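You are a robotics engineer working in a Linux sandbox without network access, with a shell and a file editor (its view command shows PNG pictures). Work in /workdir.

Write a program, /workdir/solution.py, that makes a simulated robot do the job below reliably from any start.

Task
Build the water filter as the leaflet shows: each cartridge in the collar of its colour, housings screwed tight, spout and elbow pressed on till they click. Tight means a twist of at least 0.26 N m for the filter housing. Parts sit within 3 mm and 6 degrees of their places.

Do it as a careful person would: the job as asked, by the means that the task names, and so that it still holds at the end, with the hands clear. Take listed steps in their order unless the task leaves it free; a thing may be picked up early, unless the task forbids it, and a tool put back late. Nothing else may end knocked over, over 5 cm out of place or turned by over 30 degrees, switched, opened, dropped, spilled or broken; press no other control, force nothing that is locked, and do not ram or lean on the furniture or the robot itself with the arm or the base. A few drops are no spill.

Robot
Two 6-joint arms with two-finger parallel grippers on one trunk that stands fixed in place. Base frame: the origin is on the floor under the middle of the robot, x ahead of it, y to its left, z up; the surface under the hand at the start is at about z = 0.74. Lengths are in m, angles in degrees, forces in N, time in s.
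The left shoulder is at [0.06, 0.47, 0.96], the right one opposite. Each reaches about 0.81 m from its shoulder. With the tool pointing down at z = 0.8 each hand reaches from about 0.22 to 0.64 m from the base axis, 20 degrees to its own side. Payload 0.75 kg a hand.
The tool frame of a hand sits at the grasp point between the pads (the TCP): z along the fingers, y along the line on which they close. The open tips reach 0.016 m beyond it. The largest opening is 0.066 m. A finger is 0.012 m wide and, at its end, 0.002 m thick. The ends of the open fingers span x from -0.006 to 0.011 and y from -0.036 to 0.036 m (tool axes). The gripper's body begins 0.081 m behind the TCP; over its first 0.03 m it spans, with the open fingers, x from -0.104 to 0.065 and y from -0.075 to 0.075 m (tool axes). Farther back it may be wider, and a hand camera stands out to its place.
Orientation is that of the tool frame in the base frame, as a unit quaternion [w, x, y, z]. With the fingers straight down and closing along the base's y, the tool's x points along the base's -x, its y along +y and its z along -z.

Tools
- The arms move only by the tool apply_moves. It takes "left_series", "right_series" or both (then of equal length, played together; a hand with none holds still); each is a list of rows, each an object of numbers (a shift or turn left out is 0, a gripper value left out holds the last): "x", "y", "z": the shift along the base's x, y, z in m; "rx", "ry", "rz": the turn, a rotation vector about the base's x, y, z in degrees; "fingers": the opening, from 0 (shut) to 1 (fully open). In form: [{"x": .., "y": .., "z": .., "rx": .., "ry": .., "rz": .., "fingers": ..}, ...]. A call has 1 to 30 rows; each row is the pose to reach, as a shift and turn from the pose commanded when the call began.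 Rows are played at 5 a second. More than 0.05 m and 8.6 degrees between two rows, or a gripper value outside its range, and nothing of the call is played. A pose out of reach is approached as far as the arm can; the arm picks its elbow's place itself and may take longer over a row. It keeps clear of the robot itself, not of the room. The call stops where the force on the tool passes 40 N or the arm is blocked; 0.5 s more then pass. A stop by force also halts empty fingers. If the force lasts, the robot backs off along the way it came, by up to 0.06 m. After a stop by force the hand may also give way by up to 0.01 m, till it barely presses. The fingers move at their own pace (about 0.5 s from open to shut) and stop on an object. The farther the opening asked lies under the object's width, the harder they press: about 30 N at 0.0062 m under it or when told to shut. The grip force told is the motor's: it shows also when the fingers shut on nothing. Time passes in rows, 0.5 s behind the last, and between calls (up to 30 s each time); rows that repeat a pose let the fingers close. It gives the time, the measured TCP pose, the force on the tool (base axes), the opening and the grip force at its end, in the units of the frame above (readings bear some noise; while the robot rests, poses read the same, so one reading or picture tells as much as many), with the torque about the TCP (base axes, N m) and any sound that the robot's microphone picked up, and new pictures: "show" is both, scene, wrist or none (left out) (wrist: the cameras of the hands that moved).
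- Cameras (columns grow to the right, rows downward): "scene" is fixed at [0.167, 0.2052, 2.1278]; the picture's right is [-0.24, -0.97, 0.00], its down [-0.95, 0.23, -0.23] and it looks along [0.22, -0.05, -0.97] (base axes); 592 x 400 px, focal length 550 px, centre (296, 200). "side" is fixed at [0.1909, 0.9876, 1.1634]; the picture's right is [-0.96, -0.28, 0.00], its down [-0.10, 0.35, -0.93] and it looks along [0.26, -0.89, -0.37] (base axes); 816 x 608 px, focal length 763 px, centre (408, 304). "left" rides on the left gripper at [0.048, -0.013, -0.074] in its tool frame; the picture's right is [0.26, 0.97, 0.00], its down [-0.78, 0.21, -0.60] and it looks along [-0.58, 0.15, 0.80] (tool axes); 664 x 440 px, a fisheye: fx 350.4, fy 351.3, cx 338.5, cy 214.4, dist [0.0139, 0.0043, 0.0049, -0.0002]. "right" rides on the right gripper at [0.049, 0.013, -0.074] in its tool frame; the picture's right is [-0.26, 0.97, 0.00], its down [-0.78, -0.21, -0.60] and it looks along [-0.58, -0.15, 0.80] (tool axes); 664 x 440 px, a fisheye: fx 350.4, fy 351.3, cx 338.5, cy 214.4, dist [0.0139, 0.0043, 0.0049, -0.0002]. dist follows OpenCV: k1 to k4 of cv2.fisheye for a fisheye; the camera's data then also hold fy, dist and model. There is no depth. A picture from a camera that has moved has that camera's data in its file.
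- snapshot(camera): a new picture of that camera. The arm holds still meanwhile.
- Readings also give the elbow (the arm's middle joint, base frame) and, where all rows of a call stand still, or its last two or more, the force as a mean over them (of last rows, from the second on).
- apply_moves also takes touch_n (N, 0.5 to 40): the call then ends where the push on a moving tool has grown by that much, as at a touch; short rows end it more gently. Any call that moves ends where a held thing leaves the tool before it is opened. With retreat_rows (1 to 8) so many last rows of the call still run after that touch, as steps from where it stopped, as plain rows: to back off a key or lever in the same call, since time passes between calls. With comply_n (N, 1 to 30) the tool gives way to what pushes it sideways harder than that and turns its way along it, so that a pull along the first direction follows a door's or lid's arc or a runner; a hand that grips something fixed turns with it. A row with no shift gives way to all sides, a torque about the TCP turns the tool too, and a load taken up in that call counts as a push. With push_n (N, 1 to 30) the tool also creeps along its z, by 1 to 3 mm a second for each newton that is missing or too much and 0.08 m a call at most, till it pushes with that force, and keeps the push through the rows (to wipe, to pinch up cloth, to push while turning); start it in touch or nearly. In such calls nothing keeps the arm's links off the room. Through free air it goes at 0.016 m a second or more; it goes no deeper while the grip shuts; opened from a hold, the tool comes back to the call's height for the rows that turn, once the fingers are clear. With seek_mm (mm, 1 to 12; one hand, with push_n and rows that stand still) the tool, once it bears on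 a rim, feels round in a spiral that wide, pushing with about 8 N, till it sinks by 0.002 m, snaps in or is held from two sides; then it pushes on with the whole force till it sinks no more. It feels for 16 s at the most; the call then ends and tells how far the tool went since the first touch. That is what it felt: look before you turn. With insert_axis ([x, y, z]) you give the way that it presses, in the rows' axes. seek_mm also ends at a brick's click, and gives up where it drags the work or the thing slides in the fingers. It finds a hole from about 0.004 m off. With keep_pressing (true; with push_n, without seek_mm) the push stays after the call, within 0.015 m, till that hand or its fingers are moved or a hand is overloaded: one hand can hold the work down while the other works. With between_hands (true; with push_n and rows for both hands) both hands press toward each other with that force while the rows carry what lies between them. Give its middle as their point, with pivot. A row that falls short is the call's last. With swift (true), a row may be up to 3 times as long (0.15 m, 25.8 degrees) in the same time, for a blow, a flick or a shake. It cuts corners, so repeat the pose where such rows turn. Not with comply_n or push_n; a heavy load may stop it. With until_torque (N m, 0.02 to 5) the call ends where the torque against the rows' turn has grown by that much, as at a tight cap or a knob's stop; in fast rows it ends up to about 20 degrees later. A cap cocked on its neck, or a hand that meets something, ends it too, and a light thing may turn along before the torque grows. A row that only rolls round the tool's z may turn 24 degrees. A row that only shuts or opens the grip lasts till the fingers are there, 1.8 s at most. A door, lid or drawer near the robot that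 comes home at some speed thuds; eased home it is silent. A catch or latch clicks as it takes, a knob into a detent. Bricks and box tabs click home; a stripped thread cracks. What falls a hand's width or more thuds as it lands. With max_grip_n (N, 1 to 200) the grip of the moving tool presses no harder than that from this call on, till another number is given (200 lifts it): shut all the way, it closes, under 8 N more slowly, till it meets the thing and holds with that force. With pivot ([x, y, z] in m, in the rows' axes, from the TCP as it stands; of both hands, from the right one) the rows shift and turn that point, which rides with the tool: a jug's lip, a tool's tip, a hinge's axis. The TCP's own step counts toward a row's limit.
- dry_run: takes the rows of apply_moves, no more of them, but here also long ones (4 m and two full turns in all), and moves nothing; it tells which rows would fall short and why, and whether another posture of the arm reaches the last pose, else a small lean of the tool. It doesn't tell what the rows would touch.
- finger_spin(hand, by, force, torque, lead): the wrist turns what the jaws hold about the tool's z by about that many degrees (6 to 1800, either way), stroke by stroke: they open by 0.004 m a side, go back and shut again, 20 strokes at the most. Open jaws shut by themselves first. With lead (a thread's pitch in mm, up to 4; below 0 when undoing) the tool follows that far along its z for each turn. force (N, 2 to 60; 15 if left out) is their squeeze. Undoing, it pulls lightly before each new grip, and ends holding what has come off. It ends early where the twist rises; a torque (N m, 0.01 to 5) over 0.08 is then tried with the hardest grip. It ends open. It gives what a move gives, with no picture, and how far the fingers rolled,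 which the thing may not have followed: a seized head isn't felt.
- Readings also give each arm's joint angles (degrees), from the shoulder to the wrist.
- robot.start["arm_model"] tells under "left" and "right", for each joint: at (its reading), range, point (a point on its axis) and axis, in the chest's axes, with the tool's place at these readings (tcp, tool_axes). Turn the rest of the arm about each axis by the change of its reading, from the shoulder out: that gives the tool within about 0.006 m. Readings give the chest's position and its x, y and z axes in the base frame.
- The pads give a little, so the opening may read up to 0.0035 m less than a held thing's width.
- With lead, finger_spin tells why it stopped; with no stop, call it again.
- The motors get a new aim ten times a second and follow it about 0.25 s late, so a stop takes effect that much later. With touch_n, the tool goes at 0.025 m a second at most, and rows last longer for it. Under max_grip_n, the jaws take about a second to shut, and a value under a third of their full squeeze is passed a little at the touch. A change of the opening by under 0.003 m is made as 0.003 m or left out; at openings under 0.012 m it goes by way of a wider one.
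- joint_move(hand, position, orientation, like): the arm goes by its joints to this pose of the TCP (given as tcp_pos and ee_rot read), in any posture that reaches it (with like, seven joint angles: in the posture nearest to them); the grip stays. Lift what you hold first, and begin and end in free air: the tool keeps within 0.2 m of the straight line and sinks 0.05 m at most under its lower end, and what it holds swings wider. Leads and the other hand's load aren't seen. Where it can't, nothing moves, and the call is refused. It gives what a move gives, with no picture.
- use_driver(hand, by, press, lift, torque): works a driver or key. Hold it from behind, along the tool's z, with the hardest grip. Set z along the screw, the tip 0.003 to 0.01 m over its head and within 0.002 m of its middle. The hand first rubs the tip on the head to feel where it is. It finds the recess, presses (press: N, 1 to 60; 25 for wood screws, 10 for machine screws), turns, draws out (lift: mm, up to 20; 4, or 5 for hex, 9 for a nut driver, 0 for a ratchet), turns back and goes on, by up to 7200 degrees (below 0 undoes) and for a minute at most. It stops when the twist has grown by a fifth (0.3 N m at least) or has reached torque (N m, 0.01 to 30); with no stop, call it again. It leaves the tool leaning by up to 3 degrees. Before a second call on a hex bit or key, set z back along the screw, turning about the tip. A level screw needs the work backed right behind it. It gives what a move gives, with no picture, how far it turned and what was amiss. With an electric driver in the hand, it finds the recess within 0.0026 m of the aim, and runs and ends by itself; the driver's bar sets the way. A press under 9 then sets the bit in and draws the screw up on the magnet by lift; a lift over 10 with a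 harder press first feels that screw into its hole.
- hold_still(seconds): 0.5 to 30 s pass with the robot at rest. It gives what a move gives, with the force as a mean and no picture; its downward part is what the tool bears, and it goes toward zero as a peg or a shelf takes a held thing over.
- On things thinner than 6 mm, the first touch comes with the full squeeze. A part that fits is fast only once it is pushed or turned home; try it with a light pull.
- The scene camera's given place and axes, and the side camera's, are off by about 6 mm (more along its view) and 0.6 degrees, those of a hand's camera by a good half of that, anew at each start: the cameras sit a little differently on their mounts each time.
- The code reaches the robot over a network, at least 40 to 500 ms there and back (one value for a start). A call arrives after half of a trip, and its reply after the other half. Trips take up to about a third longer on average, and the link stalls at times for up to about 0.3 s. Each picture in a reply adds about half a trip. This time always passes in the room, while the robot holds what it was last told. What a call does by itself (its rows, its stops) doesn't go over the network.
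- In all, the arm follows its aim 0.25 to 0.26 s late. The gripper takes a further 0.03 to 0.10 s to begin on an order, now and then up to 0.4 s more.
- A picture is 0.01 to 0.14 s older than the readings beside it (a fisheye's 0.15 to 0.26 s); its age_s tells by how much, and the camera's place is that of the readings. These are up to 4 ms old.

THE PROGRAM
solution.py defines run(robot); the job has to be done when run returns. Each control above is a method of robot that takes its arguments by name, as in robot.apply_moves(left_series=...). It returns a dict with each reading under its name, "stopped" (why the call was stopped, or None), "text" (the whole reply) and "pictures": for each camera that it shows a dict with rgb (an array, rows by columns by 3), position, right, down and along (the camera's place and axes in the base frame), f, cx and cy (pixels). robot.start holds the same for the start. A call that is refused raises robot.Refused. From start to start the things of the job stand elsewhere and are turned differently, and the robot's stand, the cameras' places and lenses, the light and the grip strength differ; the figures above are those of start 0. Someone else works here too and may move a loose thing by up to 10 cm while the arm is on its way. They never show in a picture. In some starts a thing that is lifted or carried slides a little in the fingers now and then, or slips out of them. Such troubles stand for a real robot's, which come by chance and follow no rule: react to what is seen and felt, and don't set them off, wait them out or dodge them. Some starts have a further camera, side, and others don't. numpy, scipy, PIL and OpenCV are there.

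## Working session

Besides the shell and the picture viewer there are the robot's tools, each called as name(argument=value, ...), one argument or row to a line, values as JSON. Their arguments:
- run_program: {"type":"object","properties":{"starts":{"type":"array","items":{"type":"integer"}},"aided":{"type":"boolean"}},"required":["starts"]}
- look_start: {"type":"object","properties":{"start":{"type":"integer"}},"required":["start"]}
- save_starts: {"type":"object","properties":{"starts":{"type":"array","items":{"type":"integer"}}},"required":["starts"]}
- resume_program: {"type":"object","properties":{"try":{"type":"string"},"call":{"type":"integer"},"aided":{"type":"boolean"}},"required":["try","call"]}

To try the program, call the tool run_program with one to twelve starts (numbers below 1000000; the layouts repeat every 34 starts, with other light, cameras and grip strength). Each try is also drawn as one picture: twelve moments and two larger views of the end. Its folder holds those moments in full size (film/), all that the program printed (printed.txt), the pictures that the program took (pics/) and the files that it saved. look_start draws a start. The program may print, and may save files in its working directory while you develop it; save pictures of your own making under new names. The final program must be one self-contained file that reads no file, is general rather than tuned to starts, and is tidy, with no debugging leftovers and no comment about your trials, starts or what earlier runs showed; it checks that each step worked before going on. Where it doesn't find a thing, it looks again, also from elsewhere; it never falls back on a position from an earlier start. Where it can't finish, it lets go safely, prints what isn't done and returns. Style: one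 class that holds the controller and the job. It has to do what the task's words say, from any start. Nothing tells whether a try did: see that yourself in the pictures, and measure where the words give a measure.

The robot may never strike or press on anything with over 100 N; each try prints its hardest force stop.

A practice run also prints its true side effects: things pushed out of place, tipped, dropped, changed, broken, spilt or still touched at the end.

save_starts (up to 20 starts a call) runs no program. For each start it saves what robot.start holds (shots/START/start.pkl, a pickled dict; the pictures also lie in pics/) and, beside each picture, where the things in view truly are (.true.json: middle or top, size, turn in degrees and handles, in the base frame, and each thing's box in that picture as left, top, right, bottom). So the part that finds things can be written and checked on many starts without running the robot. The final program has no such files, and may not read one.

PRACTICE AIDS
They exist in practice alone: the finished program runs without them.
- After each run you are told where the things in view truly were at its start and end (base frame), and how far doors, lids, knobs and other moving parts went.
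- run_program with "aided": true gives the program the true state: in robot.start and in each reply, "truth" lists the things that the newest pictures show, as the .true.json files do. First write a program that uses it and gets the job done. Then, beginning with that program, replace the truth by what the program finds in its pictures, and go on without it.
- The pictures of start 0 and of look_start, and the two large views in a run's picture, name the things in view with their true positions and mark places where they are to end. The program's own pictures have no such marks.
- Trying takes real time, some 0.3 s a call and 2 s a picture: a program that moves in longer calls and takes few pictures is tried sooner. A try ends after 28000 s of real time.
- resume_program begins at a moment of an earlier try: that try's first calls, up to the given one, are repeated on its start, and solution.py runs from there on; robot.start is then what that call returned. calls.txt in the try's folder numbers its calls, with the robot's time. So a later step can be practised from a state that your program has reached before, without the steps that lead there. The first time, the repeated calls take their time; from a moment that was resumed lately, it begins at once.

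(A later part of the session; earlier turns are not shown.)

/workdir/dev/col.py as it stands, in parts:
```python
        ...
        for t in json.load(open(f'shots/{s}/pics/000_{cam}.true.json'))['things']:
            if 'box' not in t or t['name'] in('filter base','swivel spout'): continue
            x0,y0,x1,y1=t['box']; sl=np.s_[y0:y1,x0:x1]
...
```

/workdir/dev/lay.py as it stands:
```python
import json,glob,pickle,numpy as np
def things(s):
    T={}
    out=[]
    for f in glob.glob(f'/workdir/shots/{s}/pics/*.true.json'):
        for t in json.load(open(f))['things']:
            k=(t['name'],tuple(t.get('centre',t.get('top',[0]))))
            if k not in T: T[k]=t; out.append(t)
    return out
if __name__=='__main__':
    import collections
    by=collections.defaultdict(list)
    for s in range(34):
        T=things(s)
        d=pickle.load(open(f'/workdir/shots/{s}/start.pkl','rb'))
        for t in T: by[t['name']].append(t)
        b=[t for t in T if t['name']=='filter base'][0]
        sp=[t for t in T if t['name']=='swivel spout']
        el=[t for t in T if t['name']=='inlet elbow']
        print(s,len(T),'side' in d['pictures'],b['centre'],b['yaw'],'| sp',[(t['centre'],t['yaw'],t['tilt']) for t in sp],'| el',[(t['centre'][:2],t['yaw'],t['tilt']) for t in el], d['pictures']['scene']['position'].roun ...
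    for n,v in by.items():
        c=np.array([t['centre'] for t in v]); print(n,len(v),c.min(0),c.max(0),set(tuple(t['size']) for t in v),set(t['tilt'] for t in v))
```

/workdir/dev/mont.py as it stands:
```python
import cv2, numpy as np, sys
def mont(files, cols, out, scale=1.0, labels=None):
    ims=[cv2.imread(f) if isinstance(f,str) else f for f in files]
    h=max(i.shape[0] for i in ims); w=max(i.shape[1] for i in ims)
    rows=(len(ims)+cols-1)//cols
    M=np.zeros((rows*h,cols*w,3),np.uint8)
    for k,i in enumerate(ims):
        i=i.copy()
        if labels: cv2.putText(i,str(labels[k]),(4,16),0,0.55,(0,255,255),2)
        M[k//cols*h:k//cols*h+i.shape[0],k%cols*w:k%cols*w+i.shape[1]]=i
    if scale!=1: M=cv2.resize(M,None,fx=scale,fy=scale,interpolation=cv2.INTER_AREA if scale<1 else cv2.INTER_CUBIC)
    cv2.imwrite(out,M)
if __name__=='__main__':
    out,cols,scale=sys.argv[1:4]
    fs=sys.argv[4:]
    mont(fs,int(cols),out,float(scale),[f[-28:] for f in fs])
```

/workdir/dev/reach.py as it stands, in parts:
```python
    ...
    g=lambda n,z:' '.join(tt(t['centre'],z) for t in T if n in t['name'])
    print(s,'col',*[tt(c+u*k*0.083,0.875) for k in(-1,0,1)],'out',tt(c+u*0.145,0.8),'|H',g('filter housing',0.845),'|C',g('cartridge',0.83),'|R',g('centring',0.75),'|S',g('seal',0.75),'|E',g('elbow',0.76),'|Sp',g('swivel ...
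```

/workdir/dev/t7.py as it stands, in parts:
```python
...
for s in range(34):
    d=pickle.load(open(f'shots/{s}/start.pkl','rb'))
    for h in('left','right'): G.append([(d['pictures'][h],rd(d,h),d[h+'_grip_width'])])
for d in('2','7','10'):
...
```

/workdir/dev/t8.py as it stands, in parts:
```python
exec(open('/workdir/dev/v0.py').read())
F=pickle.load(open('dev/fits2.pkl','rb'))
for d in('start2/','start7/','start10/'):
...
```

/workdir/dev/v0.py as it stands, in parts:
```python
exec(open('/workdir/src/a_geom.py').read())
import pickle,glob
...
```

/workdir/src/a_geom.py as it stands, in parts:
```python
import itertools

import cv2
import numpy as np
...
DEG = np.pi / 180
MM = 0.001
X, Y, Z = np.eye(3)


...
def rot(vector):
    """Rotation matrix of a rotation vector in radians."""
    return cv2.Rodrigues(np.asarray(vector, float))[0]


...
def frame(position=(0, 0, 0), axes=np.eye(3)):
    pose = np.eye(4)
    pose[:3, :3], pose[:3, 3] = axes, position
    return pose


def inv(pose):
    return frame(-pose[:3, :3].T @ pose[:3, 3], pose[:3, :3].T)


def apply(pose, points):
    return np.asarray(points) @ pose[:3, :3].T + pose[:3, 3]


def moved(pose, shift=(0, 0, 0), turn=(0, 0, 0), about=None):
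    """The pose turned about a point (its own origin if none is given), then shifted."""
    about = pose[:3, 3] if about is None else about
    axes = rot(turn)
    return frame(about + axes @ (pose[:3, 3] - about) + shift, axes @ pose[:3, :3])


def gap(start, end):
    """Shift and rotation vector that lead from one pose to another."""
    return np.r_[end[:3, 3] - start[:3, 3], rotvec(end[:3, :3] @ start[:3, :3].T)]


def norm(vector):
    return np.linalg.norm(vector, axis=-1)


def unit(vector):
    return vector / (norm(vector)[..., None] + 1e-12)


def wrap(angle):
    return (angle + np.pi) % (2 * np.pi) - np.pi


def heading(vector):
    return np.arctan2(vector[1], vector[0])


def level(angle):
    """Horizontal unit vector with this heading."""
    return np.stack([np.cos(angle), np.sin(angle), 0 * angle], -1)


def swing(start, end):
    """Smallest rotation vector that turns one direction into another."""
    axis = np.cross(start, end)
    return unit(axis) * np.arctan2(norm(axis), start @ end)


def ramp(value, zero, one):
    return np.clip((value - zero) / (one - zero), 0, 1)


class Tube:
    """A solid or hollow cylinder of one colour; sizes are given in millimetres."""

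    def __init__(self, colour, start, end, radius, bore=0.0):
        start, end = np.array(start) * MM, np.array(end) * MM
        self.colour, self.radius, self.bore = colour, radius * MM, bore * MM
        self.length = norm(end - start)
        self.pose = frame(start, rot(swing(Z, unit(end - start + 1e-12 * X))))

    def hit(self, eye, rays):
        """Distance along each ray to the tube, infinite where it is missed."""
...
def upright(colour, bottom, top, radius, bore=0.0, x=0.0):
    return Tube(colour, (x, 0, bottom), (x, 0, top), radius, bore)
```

View /workdir/dev/a.png

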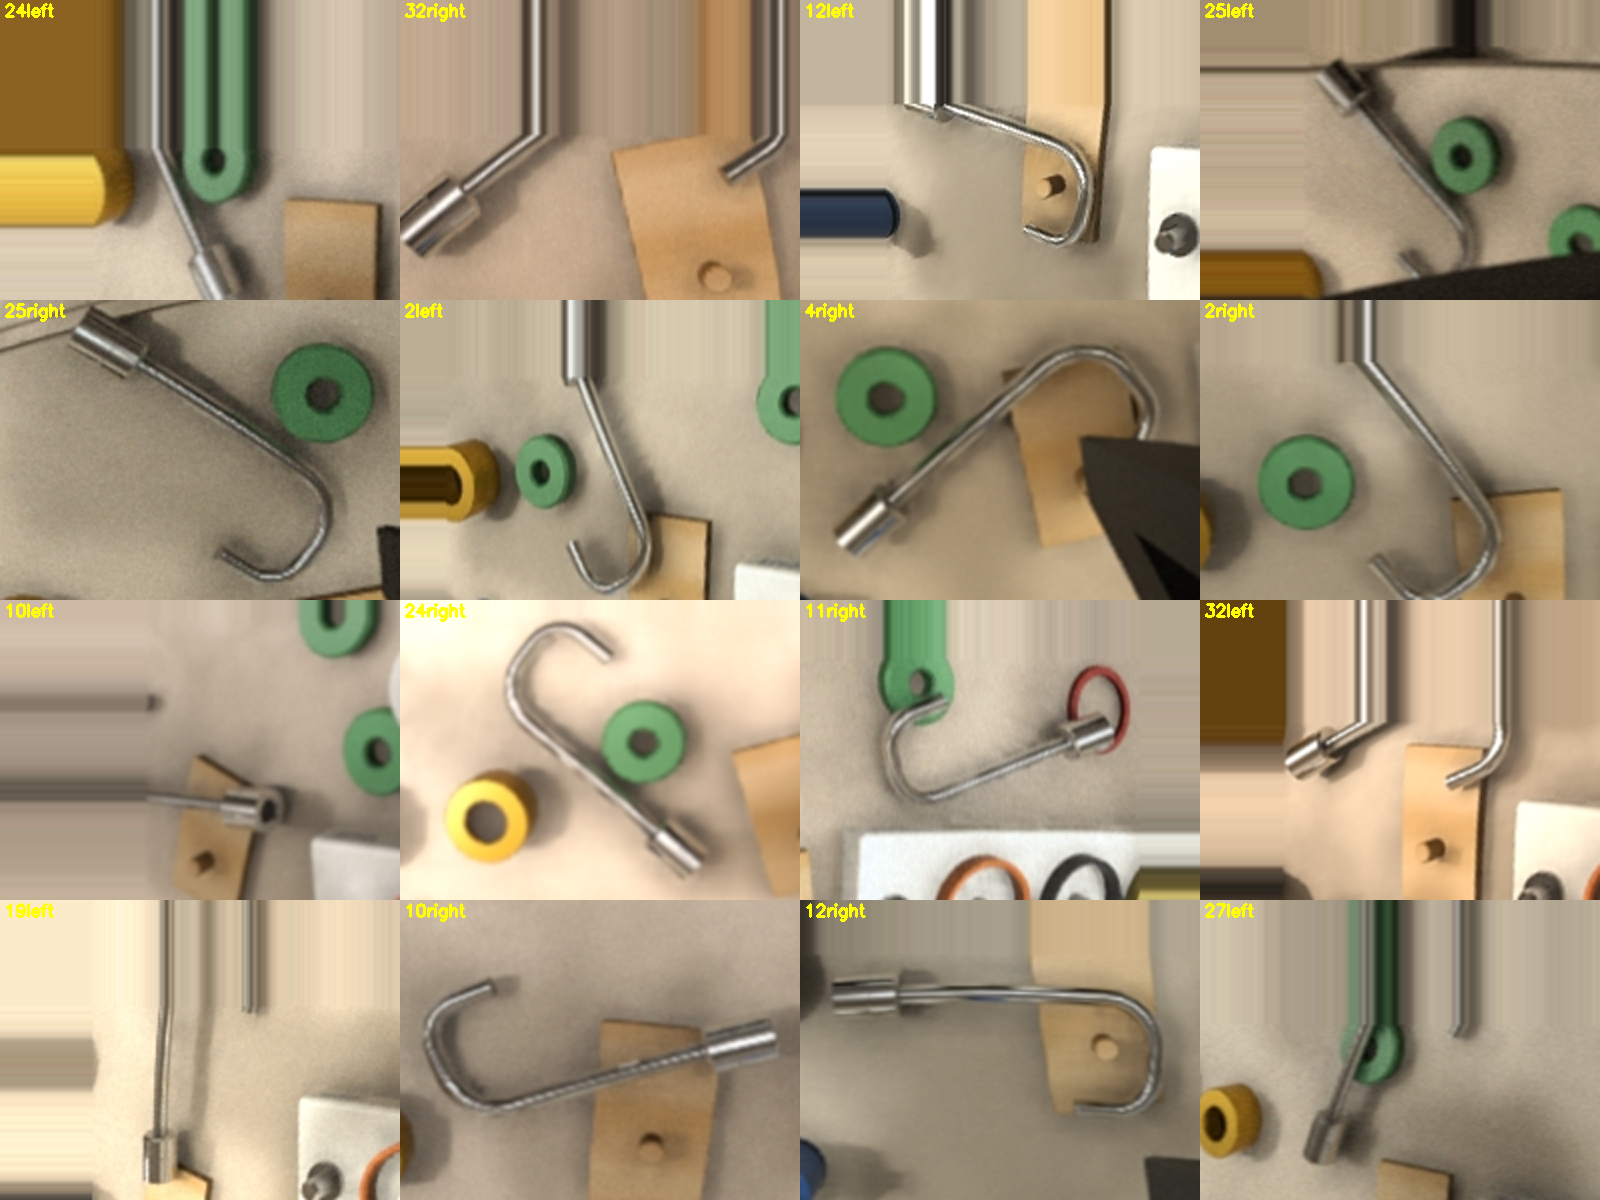

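```bash
cd /workdir; cat > src/b_shapes.py <<'E'


# ---------------------------------------------------------------- the parts

COLLARS = {"yellow": -0.082, "black": 0.0, "orange": 0.082}     # along the base, inlet to outlet
STUB = 0.143                                                    # inlet and outlet, from the base's middle
DECK = 0.026                                                    # top of the base's slab

BASE = [upright("blue", 26, 29.5, 12, x=-143), upright("blue", 29.5, 44.5, 6, x=-143)] + [
    tube for colour, x in COLLARS.items() for tube in (
        upright(colour, 26, 36, 33.05, 28.4, x / MM), upright(colour, 36, 37.4, 33.05, 31.4, x / MM),
        upright("plain", 26, 44, 7, x=x / MM))]
SEAL = [upright("red", 0, 6, 27.8, 22.6)]
RING = [upright("green", 0, 12, 23, 8)]
HOUSING = [upright("glass", 0, 97, 26), upright("blue", 97, 117, 28)]
ELBOW = [upright("blue", 0, 30, 11.5), Tube("blue", (0, 0, 21), (0, 26.5, 21), 4)]
CARTRIDGES = {colour: [upright("plain", 0, 5, 20.5), upright(colour, 5, 95, 19), upright("white", 95, 102, 19),
                       upright("white", 102, 111, 6.5)] for colour in COLLARS}
NECK = [(0, 0, 26)] + [(0, -28.5 + 28.5 * np.cos(a), 123 + 28.5 * np.sin(a))
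                       for a in np.linspace(0, np.pi, 7)] + [(0, -57, 108)]
SPOUT = [upright("chrome", 0, 26, 11.5)] + [Tube("chrome", a, b, 4.5) for a, b in zip(NECK, NECK[1:])]

# Straight edges of one finger in the tool frame, for a shut gripper, and its two convex pieces.
FINGER_EDGES = MM * np.array([[(9.1, 2.9, 15.3), (16.4, 17.7, -20.2)], [(0.6, -0.1, 16), (7.4, 0, 16)],
                              [(-20.4, 5.35, -38.7), (-1.5, 0.1, 14.2)]])
FINGER_PIECES = MM * np.array([
    [(9, 0, 16), (9, 2.5, 16), (-1, 0, 16), (-1, 2.5, 16), (21, 5, -42), (21, 27, -42), (-23, 6, -45), (-23, 28, -45)],
    [(28, 5, -42), (28, 29, -42), (30, 6, -62), (30, 36, -62), (-23, 6, -45), (-23, 29, -45), (-25, 6, -70), (-25, 40, -70)]])
E
cat > src/c_vision.py <<'E'


# ---------------------------------------------------------------- seeing

HUES = {"red": (32, 0.76), "orange": (56, 0.9), "yellow": (80, 0.75), "green": (164, 0.45)}
AS_GIVEN = np.eye(4)


def outline(shape, pose, eye, others=(), spacing=0.012):
    """Visible colour borders of a shape: points and outward normals in its own frame, and colours."""
    eye = apply(inv(pose), eye)
    rims = [tube.rims(eye, spacing) for tube in shape]
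    points, tangents = np.vstack([r[0] for r in rims]), np.vstack([r[1] for r in rims])
    colours = np.repeat([tube.colour for tube in shape], [len(r[0]) for r in rims])
    rays, reach = unit(points - eye), norm(points - eye)
    normals = unit(np.cross(rays, tangents))
    beside = (rays + np.array([1e-4, -1e-4, 0.003, -0.003])[:, None, None] * normals).reshape(-1, 3)
    hits = np.array([tube.hit(eye, beside) for tube in shape] + [np.full(len(beside), 9.0)])
    seen = np.array([tube.colour for tube in shape] + ["none"])[hits.argmin(0)].reshape(4, -1) == colours
    keep = (seen[0] != seen[1]) & (seen[:2] == seen[2:]).all(0) & (colours != "plain")
    keep &= hits.min(0).reshape(4, -1)[:2].min(0) > reach - 0.003
    for other, other_pose in others:
        into = inv(other_pose) @ pose
        for tube in other:
            near = tube.hit(apply(into, eye), beside[2 * len(rays):] @ into[:3, :3].T)
            keep &= near.reshape(2, -1).min(0) > reach
    normals[seen[0]] *= -1
    return points[keep], normals[keep], colours[keep]


def camera_pose(data):
    axes = np.column_stack([data["right"], data["down"], data["along"]])
    return frame(data["position"], Rotation.from_matrix(axes).as_matrix())


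class View:
    """One picture with the pose of its camera."""

    def __init__(self, data, pose, table_colour=None):
        self.data, self.pose = data, pose
        raw = data["rgb"].astype(np.float32)
        self.rgb = cv2.GaussianBlur(raw, (0, 0), 0.7)
        self.light = cv2.GaussianBlur((raw / 255) ** 2.2 * 255, (0, 0), 0.7)
        self.open = np.pad(np.ones(np.subtract(raw.shape[:2], 6), np.float32), 3)
        self.table_colour = self.usual_colour() if table_colour is None else table_colour
        self.log = np.log((self.rgb + 10) / (self.table_colour + 10))
        red, green, blue = np.moveaxis(self.log + np.float32([0.05, 0, -0.08]), 2, 0)
        self.chroma = np.dstack([red - green, (red + green) / 2 - blue])
        self.maps = {}

    @property
    def eye(self):
        return self.pose[:3, 3]

    def usual_colour(self):
        pixels = self.rgb[::3, ::3].reshape(-1, 3)
        bright = pixels.mean(1)
        return np.median(pixels[bright > 0.6 * np.percentile(bright, 85)], 0)

    def likeness(self, colour):
        """Map from 0 to 1 of how much each pixel looks like a material."""
        if colour not in self.maps:
            strength, bright = norm(self.chroma), np.exp(self.log.max(2))
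            hue = np.arctan2(self.chroma[..., 1], self.chroma[..., 0])
            bluish = ramp(abs(wrap(hue - 236 * DEG)), 40 * DEG, 20 * DEG)
            if colour in HUES:
                wanted, full = HUES[colour]
                width = (20 if colour == "green" else 9) * DEG
                found = ramp(abs(wrap(hue - wanted * DEG)), 2 * width, width) * ramp(strength / full, 0.25, 0.75)
            elif colour == "blue":
                found = bluish * ramp(strength, 0.25, 0.65)
            elif colour == "glass":
                found = ramp(self.chroma @ level(236 * DEG)[:2], -0.06, 0.16)
            elif colour == "black":
                found = ramp(bright, 0.75, 0.4) * ramp(strength, 0.45, 0.3)
            elif colour == "white":
                found = ramp(bright, 0.6, 1.0) * ramp(strength, 0.4, 0.2) * (
                    ramp(strength, 0.13, 0.05) + ramp(self.log.mean(2), 0, 0.3)) / 2
            else:
                found = ramp(self.roughness(), 0.01, 0.06) * ramp(strength, 0.35, 0.2)
            self.maps[colour] = found.astype(np.float32)
        return self.maps[colour]

    def roughness(self):
        """Relative change of colour from pixel to pixel."""
        return cv2.GaussianBlur(np.hypot(*np.gradient(self.log.mean(2))), (0, 0), 0.8)

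    def project(self, points):
        camera = self.data
        x, y, z = np.moveaxis((points - self.eye) @ self.pose[:3, :3], -1, 0)
        if camera.get("model") == "fisheye":
            aside = np.hypot(x, y) + 1e-12
            angle = np.arctan2(aside, z)
            scale = angle * np.polyval([*camera["dist"][::-1], 1], angle ** 2) / aside
        else:
            scale = 1 / np.maximum(z, 1e-3)
        return np.stack([camera["cx"] + camera["f"] * scale * x,
                         camera["cy"] + camera.get("fy", camera["f"]) * scale * y], -1)

    @staticmethod
    def sample(image, pixels):
        grid = pixels.reshape(-1, pixels.shape[-2], 2).astype(np.float32)
        blocks = [cv2.remap(image, grid[k:k + 30000], None, cv2.INTER_LINEAR) for k in range(0, len(grid), 30000)]
        return np.concatenate(blocks).reshape(pixels.shape[:-1] + image.shape[2:])

    def at(self, image, points):
        return self.sample(image, self.project(points))

    def cover(self, corners):
        """Leave out of account whatever lies behind a convex thing."""
        share = np.linspace(0, 1, 5)[:, None, None, None]
        pixels = self.project((share * corners + (1 - share) * corners[:, None]).reshape(-1, 3))
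        hull = cv2.convexHull(pixels.round().astype(np.int32))
        cv2.fillConvexPoly(self.open, hull, 0)
        cv2.polylines(self.open, [hull], True, 0, 7)

    def contrast(self, borders, shifts, reach):
        """For each shift of the borders, how well their colours stand out on their inner side."""
        points, normals, colours = borders
        total, seen = np.zeros(len(shifts)), np.zeros(len(shifts))
        for colour in set(colours):
            inner, outer = (self.project(shifts[:, None] + (points + side * reach * normals)[colours == colour])
                            for side in (-1, 1))
            clear = self.sample(self.open, inner) * self.sample(self.open, outer)
            like = self.likeness(colour)
            total += (clear * (self.sample(like, inner) - 0.7 * self.sample(like, outer)).clip(-0.2)).sum(1)
            seen += clear.sum(1)
        return total / np.maximum(seen, 0.7 * len(points))

    def search(self, shape, poses, spots, reach, others=()):
        """Try a shape in each pose, shifted to each spot; gives the best score and pose for every spot."""
        best, found = np.full(len(spots), -1.0), np.tile(np.eye(4), (len(spots), 1, 1))
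        for pose in poses:
            tall = np.ptp(apply(pose, [tube.pose[:3, 3] for tube in shape])[:, 2]) > 0.05
            patch = (0.12 if tall else 0.6) * abs(self.eye[2] - spots[0, 2])
            patches = np.round((spots - spots.mean(0)) / patch) @ [1000, 1, 0]
            for key in np.unique(patches):
                members = np.flatnonzero(patches == key)
                points, normals, colours = outline(shape, moved(pose, spots[members].mean(0)), self.eye, others,
                                                   spacing=0.004 / norm(self.eye - spots[members[0]]))
                if len(points) == 0:
                    continue
                few = np.linspace(0, len(points) - 1, 70).astype(int)
                score = self.contrast((apply(pose, points[few]), normals[few] @ pose[:3, :3].T, colours[few]),
                                      spots[members], reach)
                better = members[score > best[members]]
                best[members] = np.maximum(best[members], score)
                found[better] = pose
                found[better, :3, 3] += spots[better]
        return best, found

    def edges(self, points, normals, colours, span):
        """Look across each border for its edge: its pixel, its normal, whether in sight and whether found."""
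        pixels = self.project(points)
        along = unit(self.project(points + 1e-4 * np.cross(normals, unit(points - self.eye))) - pixels)
        across = along[:, ::-1] * [-1, 1]
        across *= np.sign(((self.project(points + 1e-4 * normals) - pixels) * across).sum(1))[:, None]
        steps = np.arange(-span - 3, span + 3.1, 0.5)
        lines = pixels[:, None] + steps[:, None] * across[:, None]
        light = sum(self.sample(self.light, lines + k * along[:, None]) for k in (-1.2, 0, 1.2)) / 3
        slope = norm(light[:, 2:] - light[:, :-2])
        like = np.zeros(lines.shape[:2])
        for colour in set(colours):
            like[colours == colour] = self.sample(self.likeness(colour), lines[colours == colour])
        drop = (like[:, :-12] + like[:, 2:-10] - like[:, 10:-2] - like[:, 12:]) / 2
        drop *= self.sample(self.open, lines[:, 6:-6]) > 0.99
        best = (drop.clip(0, 0.6) * np.sqrt(slope[:, 5:-5]) * (1 - 0.3 * (steps[6:-6] / span) ** 2)).argmax(1)
        each = np.arange(len(best))
        peak = best + 3 + np.array([slope[each, best + k] for k in range(3, 8)]).argmax(0)
        before, top, after = (slope[each, peak + k] for k in (-2, 0, 2))
        offset = steps[peak + 1] + np.clip((before - after) / (before - 2 * top + after - 1e-6) / 2, -1, 1)
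        in_sight = self.sample(self.open, pixels) > 0.99
        return pixels + offset[:, None] * across, across, in_sight, in_sight & (drop[each, best] > 0.2) & (top > 1.5)


def settle(misfit, start, spread, scale):
    """Robust least squares for misfits in pixels, with a prior of this spread about zero."""
    state = np.array(start, float)
    for _ in range(4):
        now = misfit(state)
        slopes = np.array([(misfit(state + step) - now) * 1e5 for step in np.eye(len(state)) * 1e-5]).T
        weights = 1 / (1 + (now / scale) ** 2) * 300 / max(len(now), 60)
        state -= np.linalg.solve(slopes.T * weights @ slopes + np.diag(1 / spread ** 2),
                                 slopes.T * weights @ now + state / spread ** 2)
    return state


def fit(views, shape, pose, spread, others=(), about=None, spans=(10, 5, 2.5)):
    """Fit a shape's borders to the edges in some views; gives the pose and the share of border that agrees.

    The spread tells how far the pose may be off: three lengths in millimetres and three angles in degrees.
    """
    spread = np.multiply(spread, [MM] * 3 + [DEG] * 3) + 1e-7
    state, marks, in_sight = np.zeros(6), [], 0

    def placed(change):
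        return moved(pose, change[:3], change[3:], about)

    def misfit(change):
        return np.concatenate([((view.project(apply(placed(change), points)) - pixels) * across).sum(1)
                               for view, points, pixels, across in marks])

    for span in spans:
        marks, in_sight = [], 0
        for view in views:
            now = placed(state)
            points, normals, colours = outline(shape, now, view.eye, others)
            if len(points):
                pixels, across, seen, found = view.edges(apply(now, points), normals @ now[:3, :3].T, colours, span)
                marks.append((view, points[found], pixels[found], across[found]))
                in_sight += seen.sum()
        if sum(len(mark[1]) for mark in marks) < 8:
            return pose, 0.0
        state = settle(misfit, state, spread, span / 4)
    return placed(state), (abs(misfit(state)) < 1.5).sum() / max(in_sight, 25)


def grid(centre, reach, step):
    """Level grid of points round a centre; the reach is one length, or one each for x and y."""
    xs, ys = (np.arange(-round(r / step), round(r / step) + 1) * step for r in np.broadcast_to(reach, 2))
    return centre + (xs[:, None, None] * X + ys[:, None] * Y).reshape(-1, 3)


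def peaks(scores, poses, apart, count):
    """The best few of a search's results that lie apart from each other."""
    scores, chosen = scores.copy(), []
    while len(chosen) < count and scores.max() > 0:
        best = scores.argmax()
        chosen.append((scores[best], poses[best]))
        scores[norm(poses[:, :3, 3] - poses[best, :3, 3]) < apart] = 0
    return chosen
E
cat > dev/lib.py <<'E'
import glob,pickle,sys,time,json
sys.path.insert(0,'/workdir/dev')
for _f in sorted(glob.glob('/workdir/src/*.py')): exec(compile(open(_f).read(),_f,'exec'))
from mont import mont
from lay import things
from scipy.optimize import least_squares
np.set_printoptions(precision=2,suppress=True,linewidth=200)
def load(f): return pickle.load(open(f,'rb'))
def draw(v,items,z=2,crop=None,spacing=.012):
    im=cv2.resize(v.data['rgb'][...,::-1],None,fx=z,fy=z,interpolation=cv2.INTER_CUBIC); U=[]
    for it in items:
        uv=v.project(apply(it[1],outline(it[0],it[1],v.eye,spacing=spacing)[0])); U.append(uv)
        for u in uv: cv2.circle(im,tuple((((u+.5)*z-.5)*16).round().clip(-1e6,1e6).astype(int).tolist()),12,it[2] if len(it)>2 else (0,255,0),-1,cv2.LINE_AA,4)
    if crop:
        u=U[0]; c=(u.min(0)+u.max(0))/2*z; im=cv2.warpAffine(im,np.float32([[1,0,round(crop[0]/2-c[0])],[0,1,round(crop[1]/2-c[1])]]),crop)
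    return im
SH={'housing seal':SEAL,'centring ring':RING,'filter housing':HOUSING,'inlet elbow':ELBOW,'sediment cartridge':CARTRIDGES['yellow'],'carbon cartridge':CARTRIDGES['black'],'resin cartridge':CARTRIDGES['orange'],'filter base':BASE}
def tpose(t):
    T=frame([*t['centre'][:2],.74],rot(t['yaw']*DEG*Z))
    return T@frame([0,-.0075,0]) if 'elbow' in t['name'] else T
E
cat > dev/t9.py <<'E'
exec(open('/workdir/dev/lib.py').read())
from scipy.spatial import cKDTree
F=load('dev/fits2.pkl'); V=[]
for f,(T,W) in list(F.items())[::2]+list(F.items())[-9:]:
    c=load(f); v=View(c,W@inv(T)); h=c['cam']; q=c['state'][h+'_ee_rot']
    dark=cv2.dilate(cv2.morphologyEx((v.log.max(2)<-.7).astype(np.uint8),cv2.MORPH_OPEN,np.ones((25,25),np.uint8)),np.ones((15,15),np.uint8)); v.open*=1-dark
    B,s=fit([v],BASE,W,[9]*6); v.pose=W@inv(B)@v.pose; v.rgb=None; V.append((v,c['truth']))
models={'seal':(lambda p,c:[upright('red',p[3],p[0],p[1],p[2])],[6,27.8,22.6,0]),
'centring':(lambda p,c:[upright('green',p[3],p[0],p[1],p[2])],[12,23,8,0]),
'filter housing':(lambda p,c:[upright('glass',0,p[0],p[1]),upright('blue',p[0],p[2],p[3])],[97,26,117,28]),
'elbow':(lambda p,c:[upright('blue',0,p[0],p[1]),Tube('blue',(0,0,p[2]),(0,p[3],p[2]),p[4])],[30,11.5,21,26.5,4]),
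'cartridge':(lambda p,c:[upright('plain',0,p[0],p[1]),upright(c,p[0],p[2],p[3]),upright('white',p[2],p[4],p[5]),upright('white',p[4],p[6],p[7])],[5,20.5,95,18.8,102,19,111,6.5])}
for name,(mk,p) in models.items():
    p=np.array(p,float)
    for it in range(3):
        H=np.eye(len(p))*5; g=np.zeros(len(p)); sup=[]; off=[]
        for v,tr in V:
            for t in tr:
                if name not in t['name'] or 'carbon' in t['name']: continue
                T=tpose(t); col='yellow' if 'sed' in t['name'] else 'orange'
                if norm(T[:3,3]-v.eye)>.33 or v.at(v.open,apply(T,np.array([[0,0,0],[0,0,t['size'][2]]]))).min()<1: continue
                S=mk(p,col); T2,s=fit([v],S,T,[5,5,.7,.3,.3,3 if name=='elbow' else 0],spans=(6,3)); sup.append(s)
                if s<.4: continue
                off.append(gap(T,T2)[:3]/MM)
                P,N,C=outline(S,T2,v.eye); e,n,_,ok=v.edges(apply(T2,P),N@T2[:3,:3].T,C,3); e,n,C=e[ok],n[ok],C[ok]
                def res(x):
                    TT=moved(T2,[x[-2]*MM,x[-1]*MM,0]); P,N,CC=outline(mk(p+x[:-2],col),TT,v.eye,spacing=.003); u=v.project(apply(TT,P)); return ((u[cKDTree(u).query(e)[1]]-e)*n).sum(1)
                r=res(np.zeros(len(p)+2)); J=np.array([(res(d*.15)-res(-d*.15))/.3 for d in np.eye(len(p)+2)]).T; w=1/(1+(r/.8)**2)*(abs(J).max(1)<4)
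                A,Bm=J[:,-2:],J[:,:-2]; Bp=Bm-A@np.linalg.solve(A.T*w@A+.3*np.eye(2),A.T*w@Bm); H+=Bp.T*w@Bp; g+=Bp.T*w@r
        p-=np.linalg.solve(H,g)
    print(name,p,len(sup),np.percentile(sup,[10,50,90]),np.mean(off,0),np.std(off,0))
    for v,_ in V: v.maps={}
E
time python3 dev/t9.py
```

```text
seal [ 4.98 28.14 21.6   1.1 ] 12 [0.65 1.   1.  ] [-0.33 -0.1  -0.59] [0.38 0.39 0.46]
centring [10.86 22.88  8.19  1.4 ] 45 [0.77 0.95 0.98] [ 0.16 -0.2  -0.78] [0.66 0.61 0.72]
filter housing [ 96.9   25.77 117.21  27.86] 8 [0.77 0.84 0.89] [-0.93  0.41 -1.32] [0.76 0.92 0.56]
elbow [29.8  11.29 21.04 26.32  4.58] 2 [0.69 0.83 0.97] [-0.82  0.25 -0.3 ] [0.   0.15 0.19]
cartridge [  6.97  20.5   96.15  20.41  97.94  19.97 111.     6.5 ] 7 [0.66 0.87 0.91] [ 0.19 -0.1   1.16] [0.58 0.31 0.83]
real	0m26.030s
user	0m22.920s
sys	0m1.783s
```

```bash
cd /workdir; cp src/a_geom.py dev/a_geom0.py; sed -i 's#/workdir/src/a_geom.py#/workdir/dev/a_geom0.py#' dev/v0.py; python3 - <<'E'
s=open('src/a_geom.py').read()
s=s[:s.index('class Tube:')]
s=s.replace("import itertools\n","import itertools\nfrom types import SimpleNamespace\n")
s+='''def tube(colour, start, end, radius, bore=0.0):
    """A solid or hollow cylinder of one colour, given in millimetres. A shape is a list of these."""
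    start, end = np.array(start) * MM, np.array(end) * MM
    pose = frame(start, rot(swing(Z, unit(end - start + 1e-9 * X))))
    return SimpleNamespace(colour=colour, radius=radius * MM, bore=bore * MM, length=norm(end - start),
                           pose=pose, into=inv(pose), ends=np.array([start, end]))


def upright(colour, bottom, top, radius, bore=0.0, x=0.0):
    return tube(colour, (x, 0, bottom), (x, 0, top), radius, bore)


def ray_hits(piece, eye, rays):
    """Distance along each ray to a tube, infinite where it is missed."""
    eye, rays = apply(piece.into, eye), rays @ piece.pose[:3, :3] + 1e-12
    ends = np.sort([-eye[2] / rays[:, 2], (piece.length - eye[2]) / rays[:, 2]], 0)
    flat = rays[:, 0] ** 2 + rays[:, 1] ** 2
    middle = -(rays[:, :2] @ eye[:2]) / flat
    miss = eye[:2] @ eye[:2] - middle ** 2 * flat
    outer, inner = (np.sqrt(np.maximum(r ** 2 - miss, 0) / flat) for r in (piece.radius, piece.bore))
    near = np.maximum(ends[0], middle - outer)
    near = np.where(abs(near - middle) < inner, middle + inner, near)
    return np.where((near < np.minimum(ends[1], middle + outer)) & (near > 0), near, np.inf)


def rims(piece, eye, spacing):
    """Points and tangents of every line that may bound a tube as seen from the eye."""
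    eye = apply(piece.into, eye)
    step = spacing * norm(eye - Z * piece.length / 2)
    points, tangents = [], []
    for radius, z in itertools.product({piece.radius, piece.bore} - {0}, (0, piece.length)):
        angles = np.linspace(0, 2 * np.pi, int(np.clip(6.3 * radius / step, 8, 120)), endpoint=False)
        points.append(radius * level(angles) + z * Z)
        tangents.append(level(angles + np.pi / 2))
    if norm(eye[:2]) > piece.radius:
        count = int(np.clip(piece.length / step, 1, 60))
        heights = (np.arange(count)[:, None] + 0.5) / count * piece.length
        for side in (-1, 1):
            angle = heading(eye) + side * np.arccos(piece.radius / norm(eye[:2]))
            points.append(piece.radius * level(angle) + heights * Z)
            tangents.append(np.tile(Z, (count, 1)))
    return apply(piece.pose, np.vstack(points)), np.vstack(tangents) @ piece.pose[:3, :3].T


def distance(shape, pose, points):
    """Distance from points to a shape, negative inside it."""
    points, least = apply(inv(pose), points), np.inf
    for piece in shape:
        local = apply(piece.into, points)
        out = norm(local[..., :2])
        aside = np.maximum(out - piece.radius, piece.bore - out if piece.bore else -1)
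        beyond = abs(local[..., 2] - piece.length / 2) - piece.length / 2
        least = np.minimum(least, np.hypot(aside.clip(0), beyond.clip(0)) + np.maximum(aside, beyond).clip(max=0))
    return least


def grid(centre, reach, step):
    """Level grid of points round a centre; the reach is one length, or one each for x and y."""
    xs, ys = (np.arange(-round(r / step), round(r / step) + 1) * step for r in np.broadcast_to(reach, 2))
    return centre + xs[:, None, None] * X + ys[:, None] * Y
'''
open('src/a_geom.py','w').write(s)
s=open('src/b_shapes.py').read().replace('Tube(','tube(').replace("tube for colour, x in COLLARS.items() for tube in","piece for colour, x in COLLARS.items() for piece in")
s=s.replace('"red", 0, 6, 27.8, 22.6','"red", 1, 5, 28.05, 21.7').replace('"green", 0, 12, 23, 8','"green", 1.2, 10.8, 22.9, 8.2').replace('0, 97, 26), upright("blue", 97, 117, 28)','0, 97, 25.8), upright("blue", 97, 116.8, 27.9)').replace('0, 30, 11.5), tube("blue", (0, 0, 21), (0, 26.5, 21), 4)','0, 29.8, 11.4), tube("blue", (0, 0, 21), (0, 26.3, 21), 4.5)')
open('src/b_shapes.py','w').write(s)
E
cat > src/c_vision.py <<'E'


# ---------------------------------------------------------------- seeing

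HUES = {"red": (32, 0.76), "orange": (56, 0.9), "yellow": (80, 0.75), "green": (164, 0.45)}   # hue, strength


def camera_pose(picture):
    axes = np.column_stack([picture["right"], picture["down"], picture["along"]])
    return frame(picture["position"], Rotation.from_matrix(axes).as_matrix())


def make_view(picture, pose, table_colour=None):
    """A picture with its camera's pose; colours are reckoned against that of the table."""
    raw = picture["rgb"].astype(np.float32)
    smooth = cv2.GaussianBlur(raw, (0, 0), 0.7)
    view = SimpleNamespace(picture=picture, pose=pose, maps={}, table_colour=table_colour,
                           light=cv2.GaussianBlur((raw / 255) ** 2.2 * 255, (0, 0), 0.7),
                           open=np.pad(np.ones(np.subtract(raw.shape[:2], 6), np.float32), 3))
    if table_colour is None:
        pixels = sample(smooth, project(view, grid(BENCH, BENCH_REACH * 0.8, 0.01))).reshape(-1, 3)
        bright = pixels.mean(1)
        view.table_colour = np.median(pixels[bright >= 0.6 * np.percentile(bright, 90)], 0)
    view.log = np.log((smooth + 10) / (view.table_colour + 10))
    red, green, blue = np.moveaxis(view.log + np.float32([0.07, 0, -0.09]), 2, 0)
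    view.chroma = np.dstack([red - green, (red + green) / 2 - blue])
    return view


def likeness(view, colour):
    """Map from 0 to 1 of how much each pixel looks like a material."""
    if colour not in view.maps:
        strength, bright = norm(view.chroma), np.exp(view.log.max(2))
        hue = np.arctan2(view.chroma[..., 1], view.chroma[..., 0])
        if colour in HUES:
            wanted, full = HUES[colour]
            width = (20 if colour == "green" else 9) * DEG
            found = ramp(abs(wrap(hue - wanted * DEG)), 2 * width, width) * ramp(strength / full, 0.27, 0.78)
        elif colour == "blue":
            found = ramp(abs(wrap(hue - 236 * DEG)), 40 * DEG, 20 * DEG) * ramp(strength, 0.22, 0.62)
        elif colour == "glass":
            found = ramp(view.chroma @ level(236 * DEG)[:2], -0.1, 0.12)
        elif colour == "black":
            found = ramp(bright, 0.75, 0.4) * ramp(strength, 0.45, 0.3)
        elif colour == "white":
            found = ramp(bright, 0.6, 1.0) * ramp(strength, 0.4, 0.2) * (
                ramp(strength, 0.14, 0.05) + ramp(view.log.mean(2), 0, 0.3)) / 2
        else:
            found = ramp(roughness(view), 0.01, 0.09) * ramp(strength, 0.4, 0.25)
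        view.maps[colour] = found.astype(np.float32)
    return view.maps[colour]


def roughness(view):
    """Relative change of brightness from pixel to pixel."""
    return cv2.GaussianBlur(np.hypot(*np.gradient(view.log.mean(2))), (0, 0), 0.8)


def project(view, points):
    lens = view.picture
    x, y, z = np.moveaxis((points - view.pose[:3, 3]) @ view.pose[:3, :3], -1, 0)
    if lens.get("model") == "fisheye":
        aside = np.hypot(x, y) + 1e-12
        angle = np.arctan2(aside, z)
        scale = angle * np.polyval([*lens["dist"][::-1], 1], angle ** 2) / aside
    else:
        scale = 1 / np.maximum(z, 1e-3)
    return np.stack([lens["cx"] + lens["f"] * scale * x, lens["cy"] + lens.get("fy", lens["f"]) * scale * y], -1)


def sample(image, pixels):
    places = pixels.reshape(-1, pixels.shape[-2], 2).astype(np.float32)
    return cv2.remap(image, places, None, cv2.INTER_LINEAR).reshape(pixels.shape[:-1] + image.shape[2:])


def cover(view, corners):
    """Leave out of account whatever lies behind a convex thing."""
    share = np.linspace(0, 1, 5)[:, None, None, None]
    pixels = project(view, (share * corners + (1 - share) * corners[:, None]).reshape(-1, 3))
    hull = cv2.convexHull(pixels.round().astype(np.int32))
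    cv2.fillConvexPoly(view.open, hull, 0)
    cv2.polylines(view.open, [hull], True, 0, 7)


def outline(shape, pose, eye, others=(), spacing=0.012):
    """Visible colour borders of a shape: points and outward normals in its own frame, and colours."""
    eye = apply(inv(pose), eye)
    lines = [rims(piece, eye, spacing) for piece in shape]
    points, tangents = np.vstack([line[0] for line in lines]), np.vstack([line[1] for line in lines])
    colours = np.repeat([piece.colour for piece in shape], [len(line[0]) for line in lines])
    rays, reach = unit(points - eye), norm(points - eye)
    normals = unit(np.cross(rays, tangents))
    beside = (rays + np.array([1e-4, -1e-4, 0.0004, -0.0004])[:, None, None] * normals / reach[:, None]).reshape(-1, 3)
    hits = np.array([ray_hits(piece, eye, beside) for piece in shape] + [np.full(len(beside), 9.0)])
    seen = np.array([piece.colour for piece in shape] + ["none"])[hits.argmin(0)].reshape(4, -1) == colours
    keep = (seen[0] != seen[1]) & (seen[:2] == seen[2:]).all(0) & (colours != "plain")
    keep &= hits.min(0).reshape(4, -1)[:2].min(0) > reach - 0.004
    for other, other_pose in others:
        into = inv(other_pose) @ pose
        for piece in other:
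            near = ray_hits(piece, apply(into, eye), beside[2 * len(rays):] @ into[:3, :3].T)
            keep &= near.reshape(2, -1).min(0) > reach
    normals[seen[0]] *= -1
    return points[keep], normals[keep], colours[keep]


def search(view, shape, rests, centre, reach, count=1, margin=0.0025, step=0.002):
    """Slide a shape over the table in each of its resting poses; gives the best few (score, pose)."""
    ends = np.array([apply(rest, piece.ends) for rest in rests for piece in shape]).reshape(-1, 3)
    border = int((norm(ends[:, :2]).max() + max(piece.radius for piece in shape) + margin) / step) + 2
    patch = (0.1 if ends[:, 2].max() > 0.06 else 0.5) * (view.pose[2, 3] - centre[2])
    patches = np.ceil(np.broadcast_to(reach, 2) / patch).astype(int)
    found = []
    for index in np.ndindex(*patches):
        middle = centre + np.append(((2 * np.array(index) + 1) / patches - 1) * reach, 0)
        spots = grid(middle, reach / patches + border * step, step)
        scores, which = contrast(view, shape, rests, spots, border, margin)
        for _ in range(count):
            i, j = np.unravel_index(scores.argmax(), scores.shape)
            found.append((float(scores[i, j]), moved(rests[which[i, j]], spots[i + border, j + border])))
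            cv2.circle(scores, (int(j), int(i)), int(0.03 / step), -1, -1)
    best = []
    for score, pose in sorted(found, key=lambda entry: -entry[0]):
        if all(norm(pose[:3, 3] - other[:3, 3]) > 0.028 for _, other in best):
            best.append((score, pose))
    return best[:count]


def contrast(view, shape, rests, spots, border, margin):
    """How well a shape's colours stand out inside its borders at each spot of a grid, and in which rest."""
    middle, step, eye = spots.mean((0, 1)), spots[1, 0, 0] - spots[0, 0, 0], view.pose[:3, 3]
    rows, columns = np.subtract(spots.shape[:2], 2 * border)
    layers = {}

    def probe(colour, point):
        key = colour, round(point[2] / 0.003)
        if key not in layers:
            pixels = project(view, spots + key[1] * 0.003 * Z)
            layers[key] = np.array([sample(image, pixels) for image in (likeness(view, colour), view.open)])
        i, j = border + np.round(point[:2] / step).astype(int)
        return layers[key][:, i:i + rows, j:j + columns]

    best, which = np.full((rows, columns), -1, np.float32), np.zeros((rows, columns), int)
    for number, rest in enumerate(rests):
        points, normals, colours = outline(shape, moved(rest, middle), eye, spacing=0.004 / norm(eye - middle))
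        total, seen = np.zeros((2, rows, columns), np.float32)
        for k in np.linspace(0, len(points) - 1, 70).astype(int) if len(points) else ():
            inner, outer = (probe(colours[k], apply(rest, points[k] + off * normals[k])) for off in (-0.003, margin))
            clear = inner[1] * outer[1]
            total += clear * (inner[0] - 0.7 * outer[0])
            seen += clear
        score = total / np.maximum(seen, 45)
        which[score > best] = number
        best = np.maximum(best, score)
    return best, which


def find_edges(view, points, normals, colours, span):
    """Look across each border for its edge: its pixel, its normal, whether in sight and whether found."""
    pixels = project(view, points)
    along = unit(project(view, points + 1e-4 * np.cross(normals, unit(points - view.pose[:3, 3]))) - pixels)
    across = along[:, ::-1] * [-1, 1]
    across *= np.sign(((project(view, points + 1e-4 * normals) - pixels) * across).sum(1))[:, None]
    steps = np.arange(-span - 3, span + 3.1, 0.5)
    lines = pixels[:, None] + steps[:, None] * across[:, None]
    light = sum(sample(view.light, lines + k * along[:, None]) for k in (-1.2, 0, 1.2)) / 3
    slope = norm(light[:, 2:] - light[:, :-2])
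    like = np.zeros(lines.shape[:2])
    for colour in set(colours):
        like[colours == colour] = sample(likeness(view, colour), lines[colours == colour])
    drop = (like[:, :-12] + like[:, 2:-10] - like[:, 10:-2] - like[:, 12:]) / 2
    drop *= sample(view.open, lines[:, 6:-6]) > 0.99
    best = (drop.clip(0, 0.6) * np.sqrt(slope[:, 5:-5]) * (1 - 0.3 * (steps[6:-6] / span) ** 2)).argmax(1)
    each = np.arange(len(best))
    peak = best + 3 + np.array([slope[each, best + k] for k in range(3, 8)]).argmax(0)
    before, top, after = (slope[each, peak + k] for k in (-2, 0, 2))
    offset = steps[peak + 1] + np.clip((before - after) / (before - 2 * top + after - 1e-6) / 2, -1, 1)
    in_sight = sample(view.open, pixels) > 0.99
    return pixels + offset[:, None] * across, across, in_sight, in_sight & (drop[each, best] > 0.2) & (top > 1.5)


def settle(misfit, start, spread, scale):
    """Robust least squares for misfits in pixels, with a prior of this spread about zero."""
    state = np.array(start, float)
    for _ in range(4):
        now = misfit(state)
        slopes = np.array([(misfit(state + step) - now) * 1e5 for step in np.eye(len(state)) * 1e-5]).T
        weights = 1 / (1 + (now / scale) ** 2) * 300 / max(len(now), 60)
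        state -= np.linalg.solve(slopes.T * weights @ slopes + np.diag(1 / spread ** 2),
                                 slopes.T * weights @ now + state / spread ** 2)
    return state


def fit(views, shape, pose, spread, others=(), about=None, spans=(10, 5, 2.5)):
    """Fit a shape's borders to the edges in some views; gives the pose and the share of border that agrees.

    The spread tells how far the pose may be off: three lengths in millimetres and three angles in degrees.
    """
    spread = np.multiply(spread, UNITS) + 1e-7
    state, marks, in_sight = np.zeros(6), [], 0

    def placed(change):
        return moved(pose, change[:3], change[3:], about)

    def misfit(change):
        return np.concatenate([((project(view, apply(placed(change), points)) - pixels) * across).sum(1)
                               for view, points, pixels, across in marks])

    for span in spans:
        marks, in_sight, now = [], 0, placed(state)
        for view in views:
            points, normals, colours = outline(shape, now, view.pose[:3, 3], others)
            if len(points):
                pixels, across, seen, good = find_edges(view, apply(now, points), normals @ now[:3, :3].T, colours, span)
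                marks.append((view, points[good], pixels[good], across[good]))
                in_sight += seen.sum()
        if sum(len(mark[1]) for mark in marks) < 8:
            return pose, 0.0
        state = settle(misfit, state, spread, span / 4)
    return placed(state), (abs(misfit(state)) < 1.5).sum() / max(in_sight, 25)
E
python3 - <<'E'
s=open('/workdir/src/a_geom.py').read()
s=s.replace("X, Y, Z = np.eye(3)\n","""UNITS = np.array([MM] * 3 + [DEG] * 3)
X, Y, Z = np.eye(3)

TABLE = 0.74
BENCH = np.array([0.49, 0.1, TABLE])        # middle of the part of the table that the hands reach
BENCH_REACH = np.array([0.3, 0.52])
""")
open('/workdir/src/a_geom.py','w').write(s)
s=open('/workdir/dev/lib.py').read()
s=s.replace("v.data[","v.picture[").replace("v.project(","project(v,").replace("v.eye","v.pose[:3,3]")
s+='''
def spose(t,flip):
    return None
'''
open('/workdir/dev/lib.py','w').write(s)
E
cat > dev/t10.py <<'E'
exec(open('/workdir/dev/lib.py').read())
import collections
UP=[np.eye(4)]; turns=lambda T,n:[frame(axes=rot(a*Z))@T for a in np.arange(n)*2*np.pi/n]
SP=[r for f in(-1,1) for r in turns(frame([0,0,.008],rot(f*93*DEG*Y))@frame([0,.015,-.08]),72)]
R=collections.defaultdict(list); W=collections.defaultdict(list); ims=[]; tm=collections.Counter()
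for s in range(34):
    c=load(f'shots/{s}/start.pkl')['pictures']['scene']; v=make_view(c,camera_pose(c)); T=things(s)
    for n,S in list(SH.items())[:-1]+[('swivel spout',SPOUT)]:
        t0=time.time(); tr=np.array([t['centre'][:2] for t in T if t['name']==n])
        f=search(v,S,SP if 'spout' in n else turns(np.eye(4),12) if 'elbow' in n else UP,BENCH,BENCH_REACH,len(tr)+1,margin=.012 if 'spout' in n else .005); tm[n]+=time.time()-t0
        for sc,p in f: (R if norm(tr-p[:2,3]).min()<.04 else W)[n].append((round(sc,2),s))
        if 'spout' in n: im=draw(v,[(S,f[0][1])],2,(200,200),.005); cv2.putText(im,'%d %.2f %.2f'%(s,f[0][0],f[1][0]),(4,16),0,.5,(0,255,255),2); ims.append(im)
for n in R: print(n,round(tm[n]/34,2),len(R[n]),np.percentile([r[0] for r in R[n]],[0,10,25,50,90]),sorted(W[n])[::-1][:6])
mont(ims,9,'dev/a.png')
E
time python3 dev/t10.py
```

```text
housing seal 0.08 108 [0.13 0.18 0.46 0.77 0.96] [(0.23, 5), (0.22, 11), (0.21, 28), (0.21, 9), (0.19, 17), (0.17, 2)]
centring ring 0.09 132 [0.1  0.16 0.23 0.56 0.75] [(0.19, 27), (0.18, 3), (0.16, 24), (0.15, 16)]
filter housing 0.21 116 [0.19 0.31 0.41 0.5  0.64] [(0.44, 3), (0.41, 8), (0.38, 23), (0.36, 28), (0.36, 26), (0.34, 32)]
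sediment cartridge 0.24 33 [0.44 0.57 0.69 0.79 0.86] [(0.84, 10), (0.55, 25), (0.55, 19), (0.55, 9), (0.54, 26), (0.54, 24)]
carbon cartridge 0.23 30 [0.61 0.67 0.74 0.81 0.86] [(0.67, 27), (0.55, 30), (0.55, 28), (0.55, 27), (0.55, 19), (0.54, 26)]
resin cartridge 0.23 30 [0.48 0.67 0.72 0.79 0.85] [(0.84, 10), (0.55, 28), (0.55, 9), (0.54, 26), (0.54, 23), (0.54, 9)]
inlet elbow 0.37 1 [0.71 0.71 0.71 0.71 0.71] [(0.77, 3), (0.76, 24), (0.75, 23), (0.73, 13), (0.72, 18), (0.7, 22)]
real	3m14.507s
user	3m2.175s
sys	0m3.791s
```

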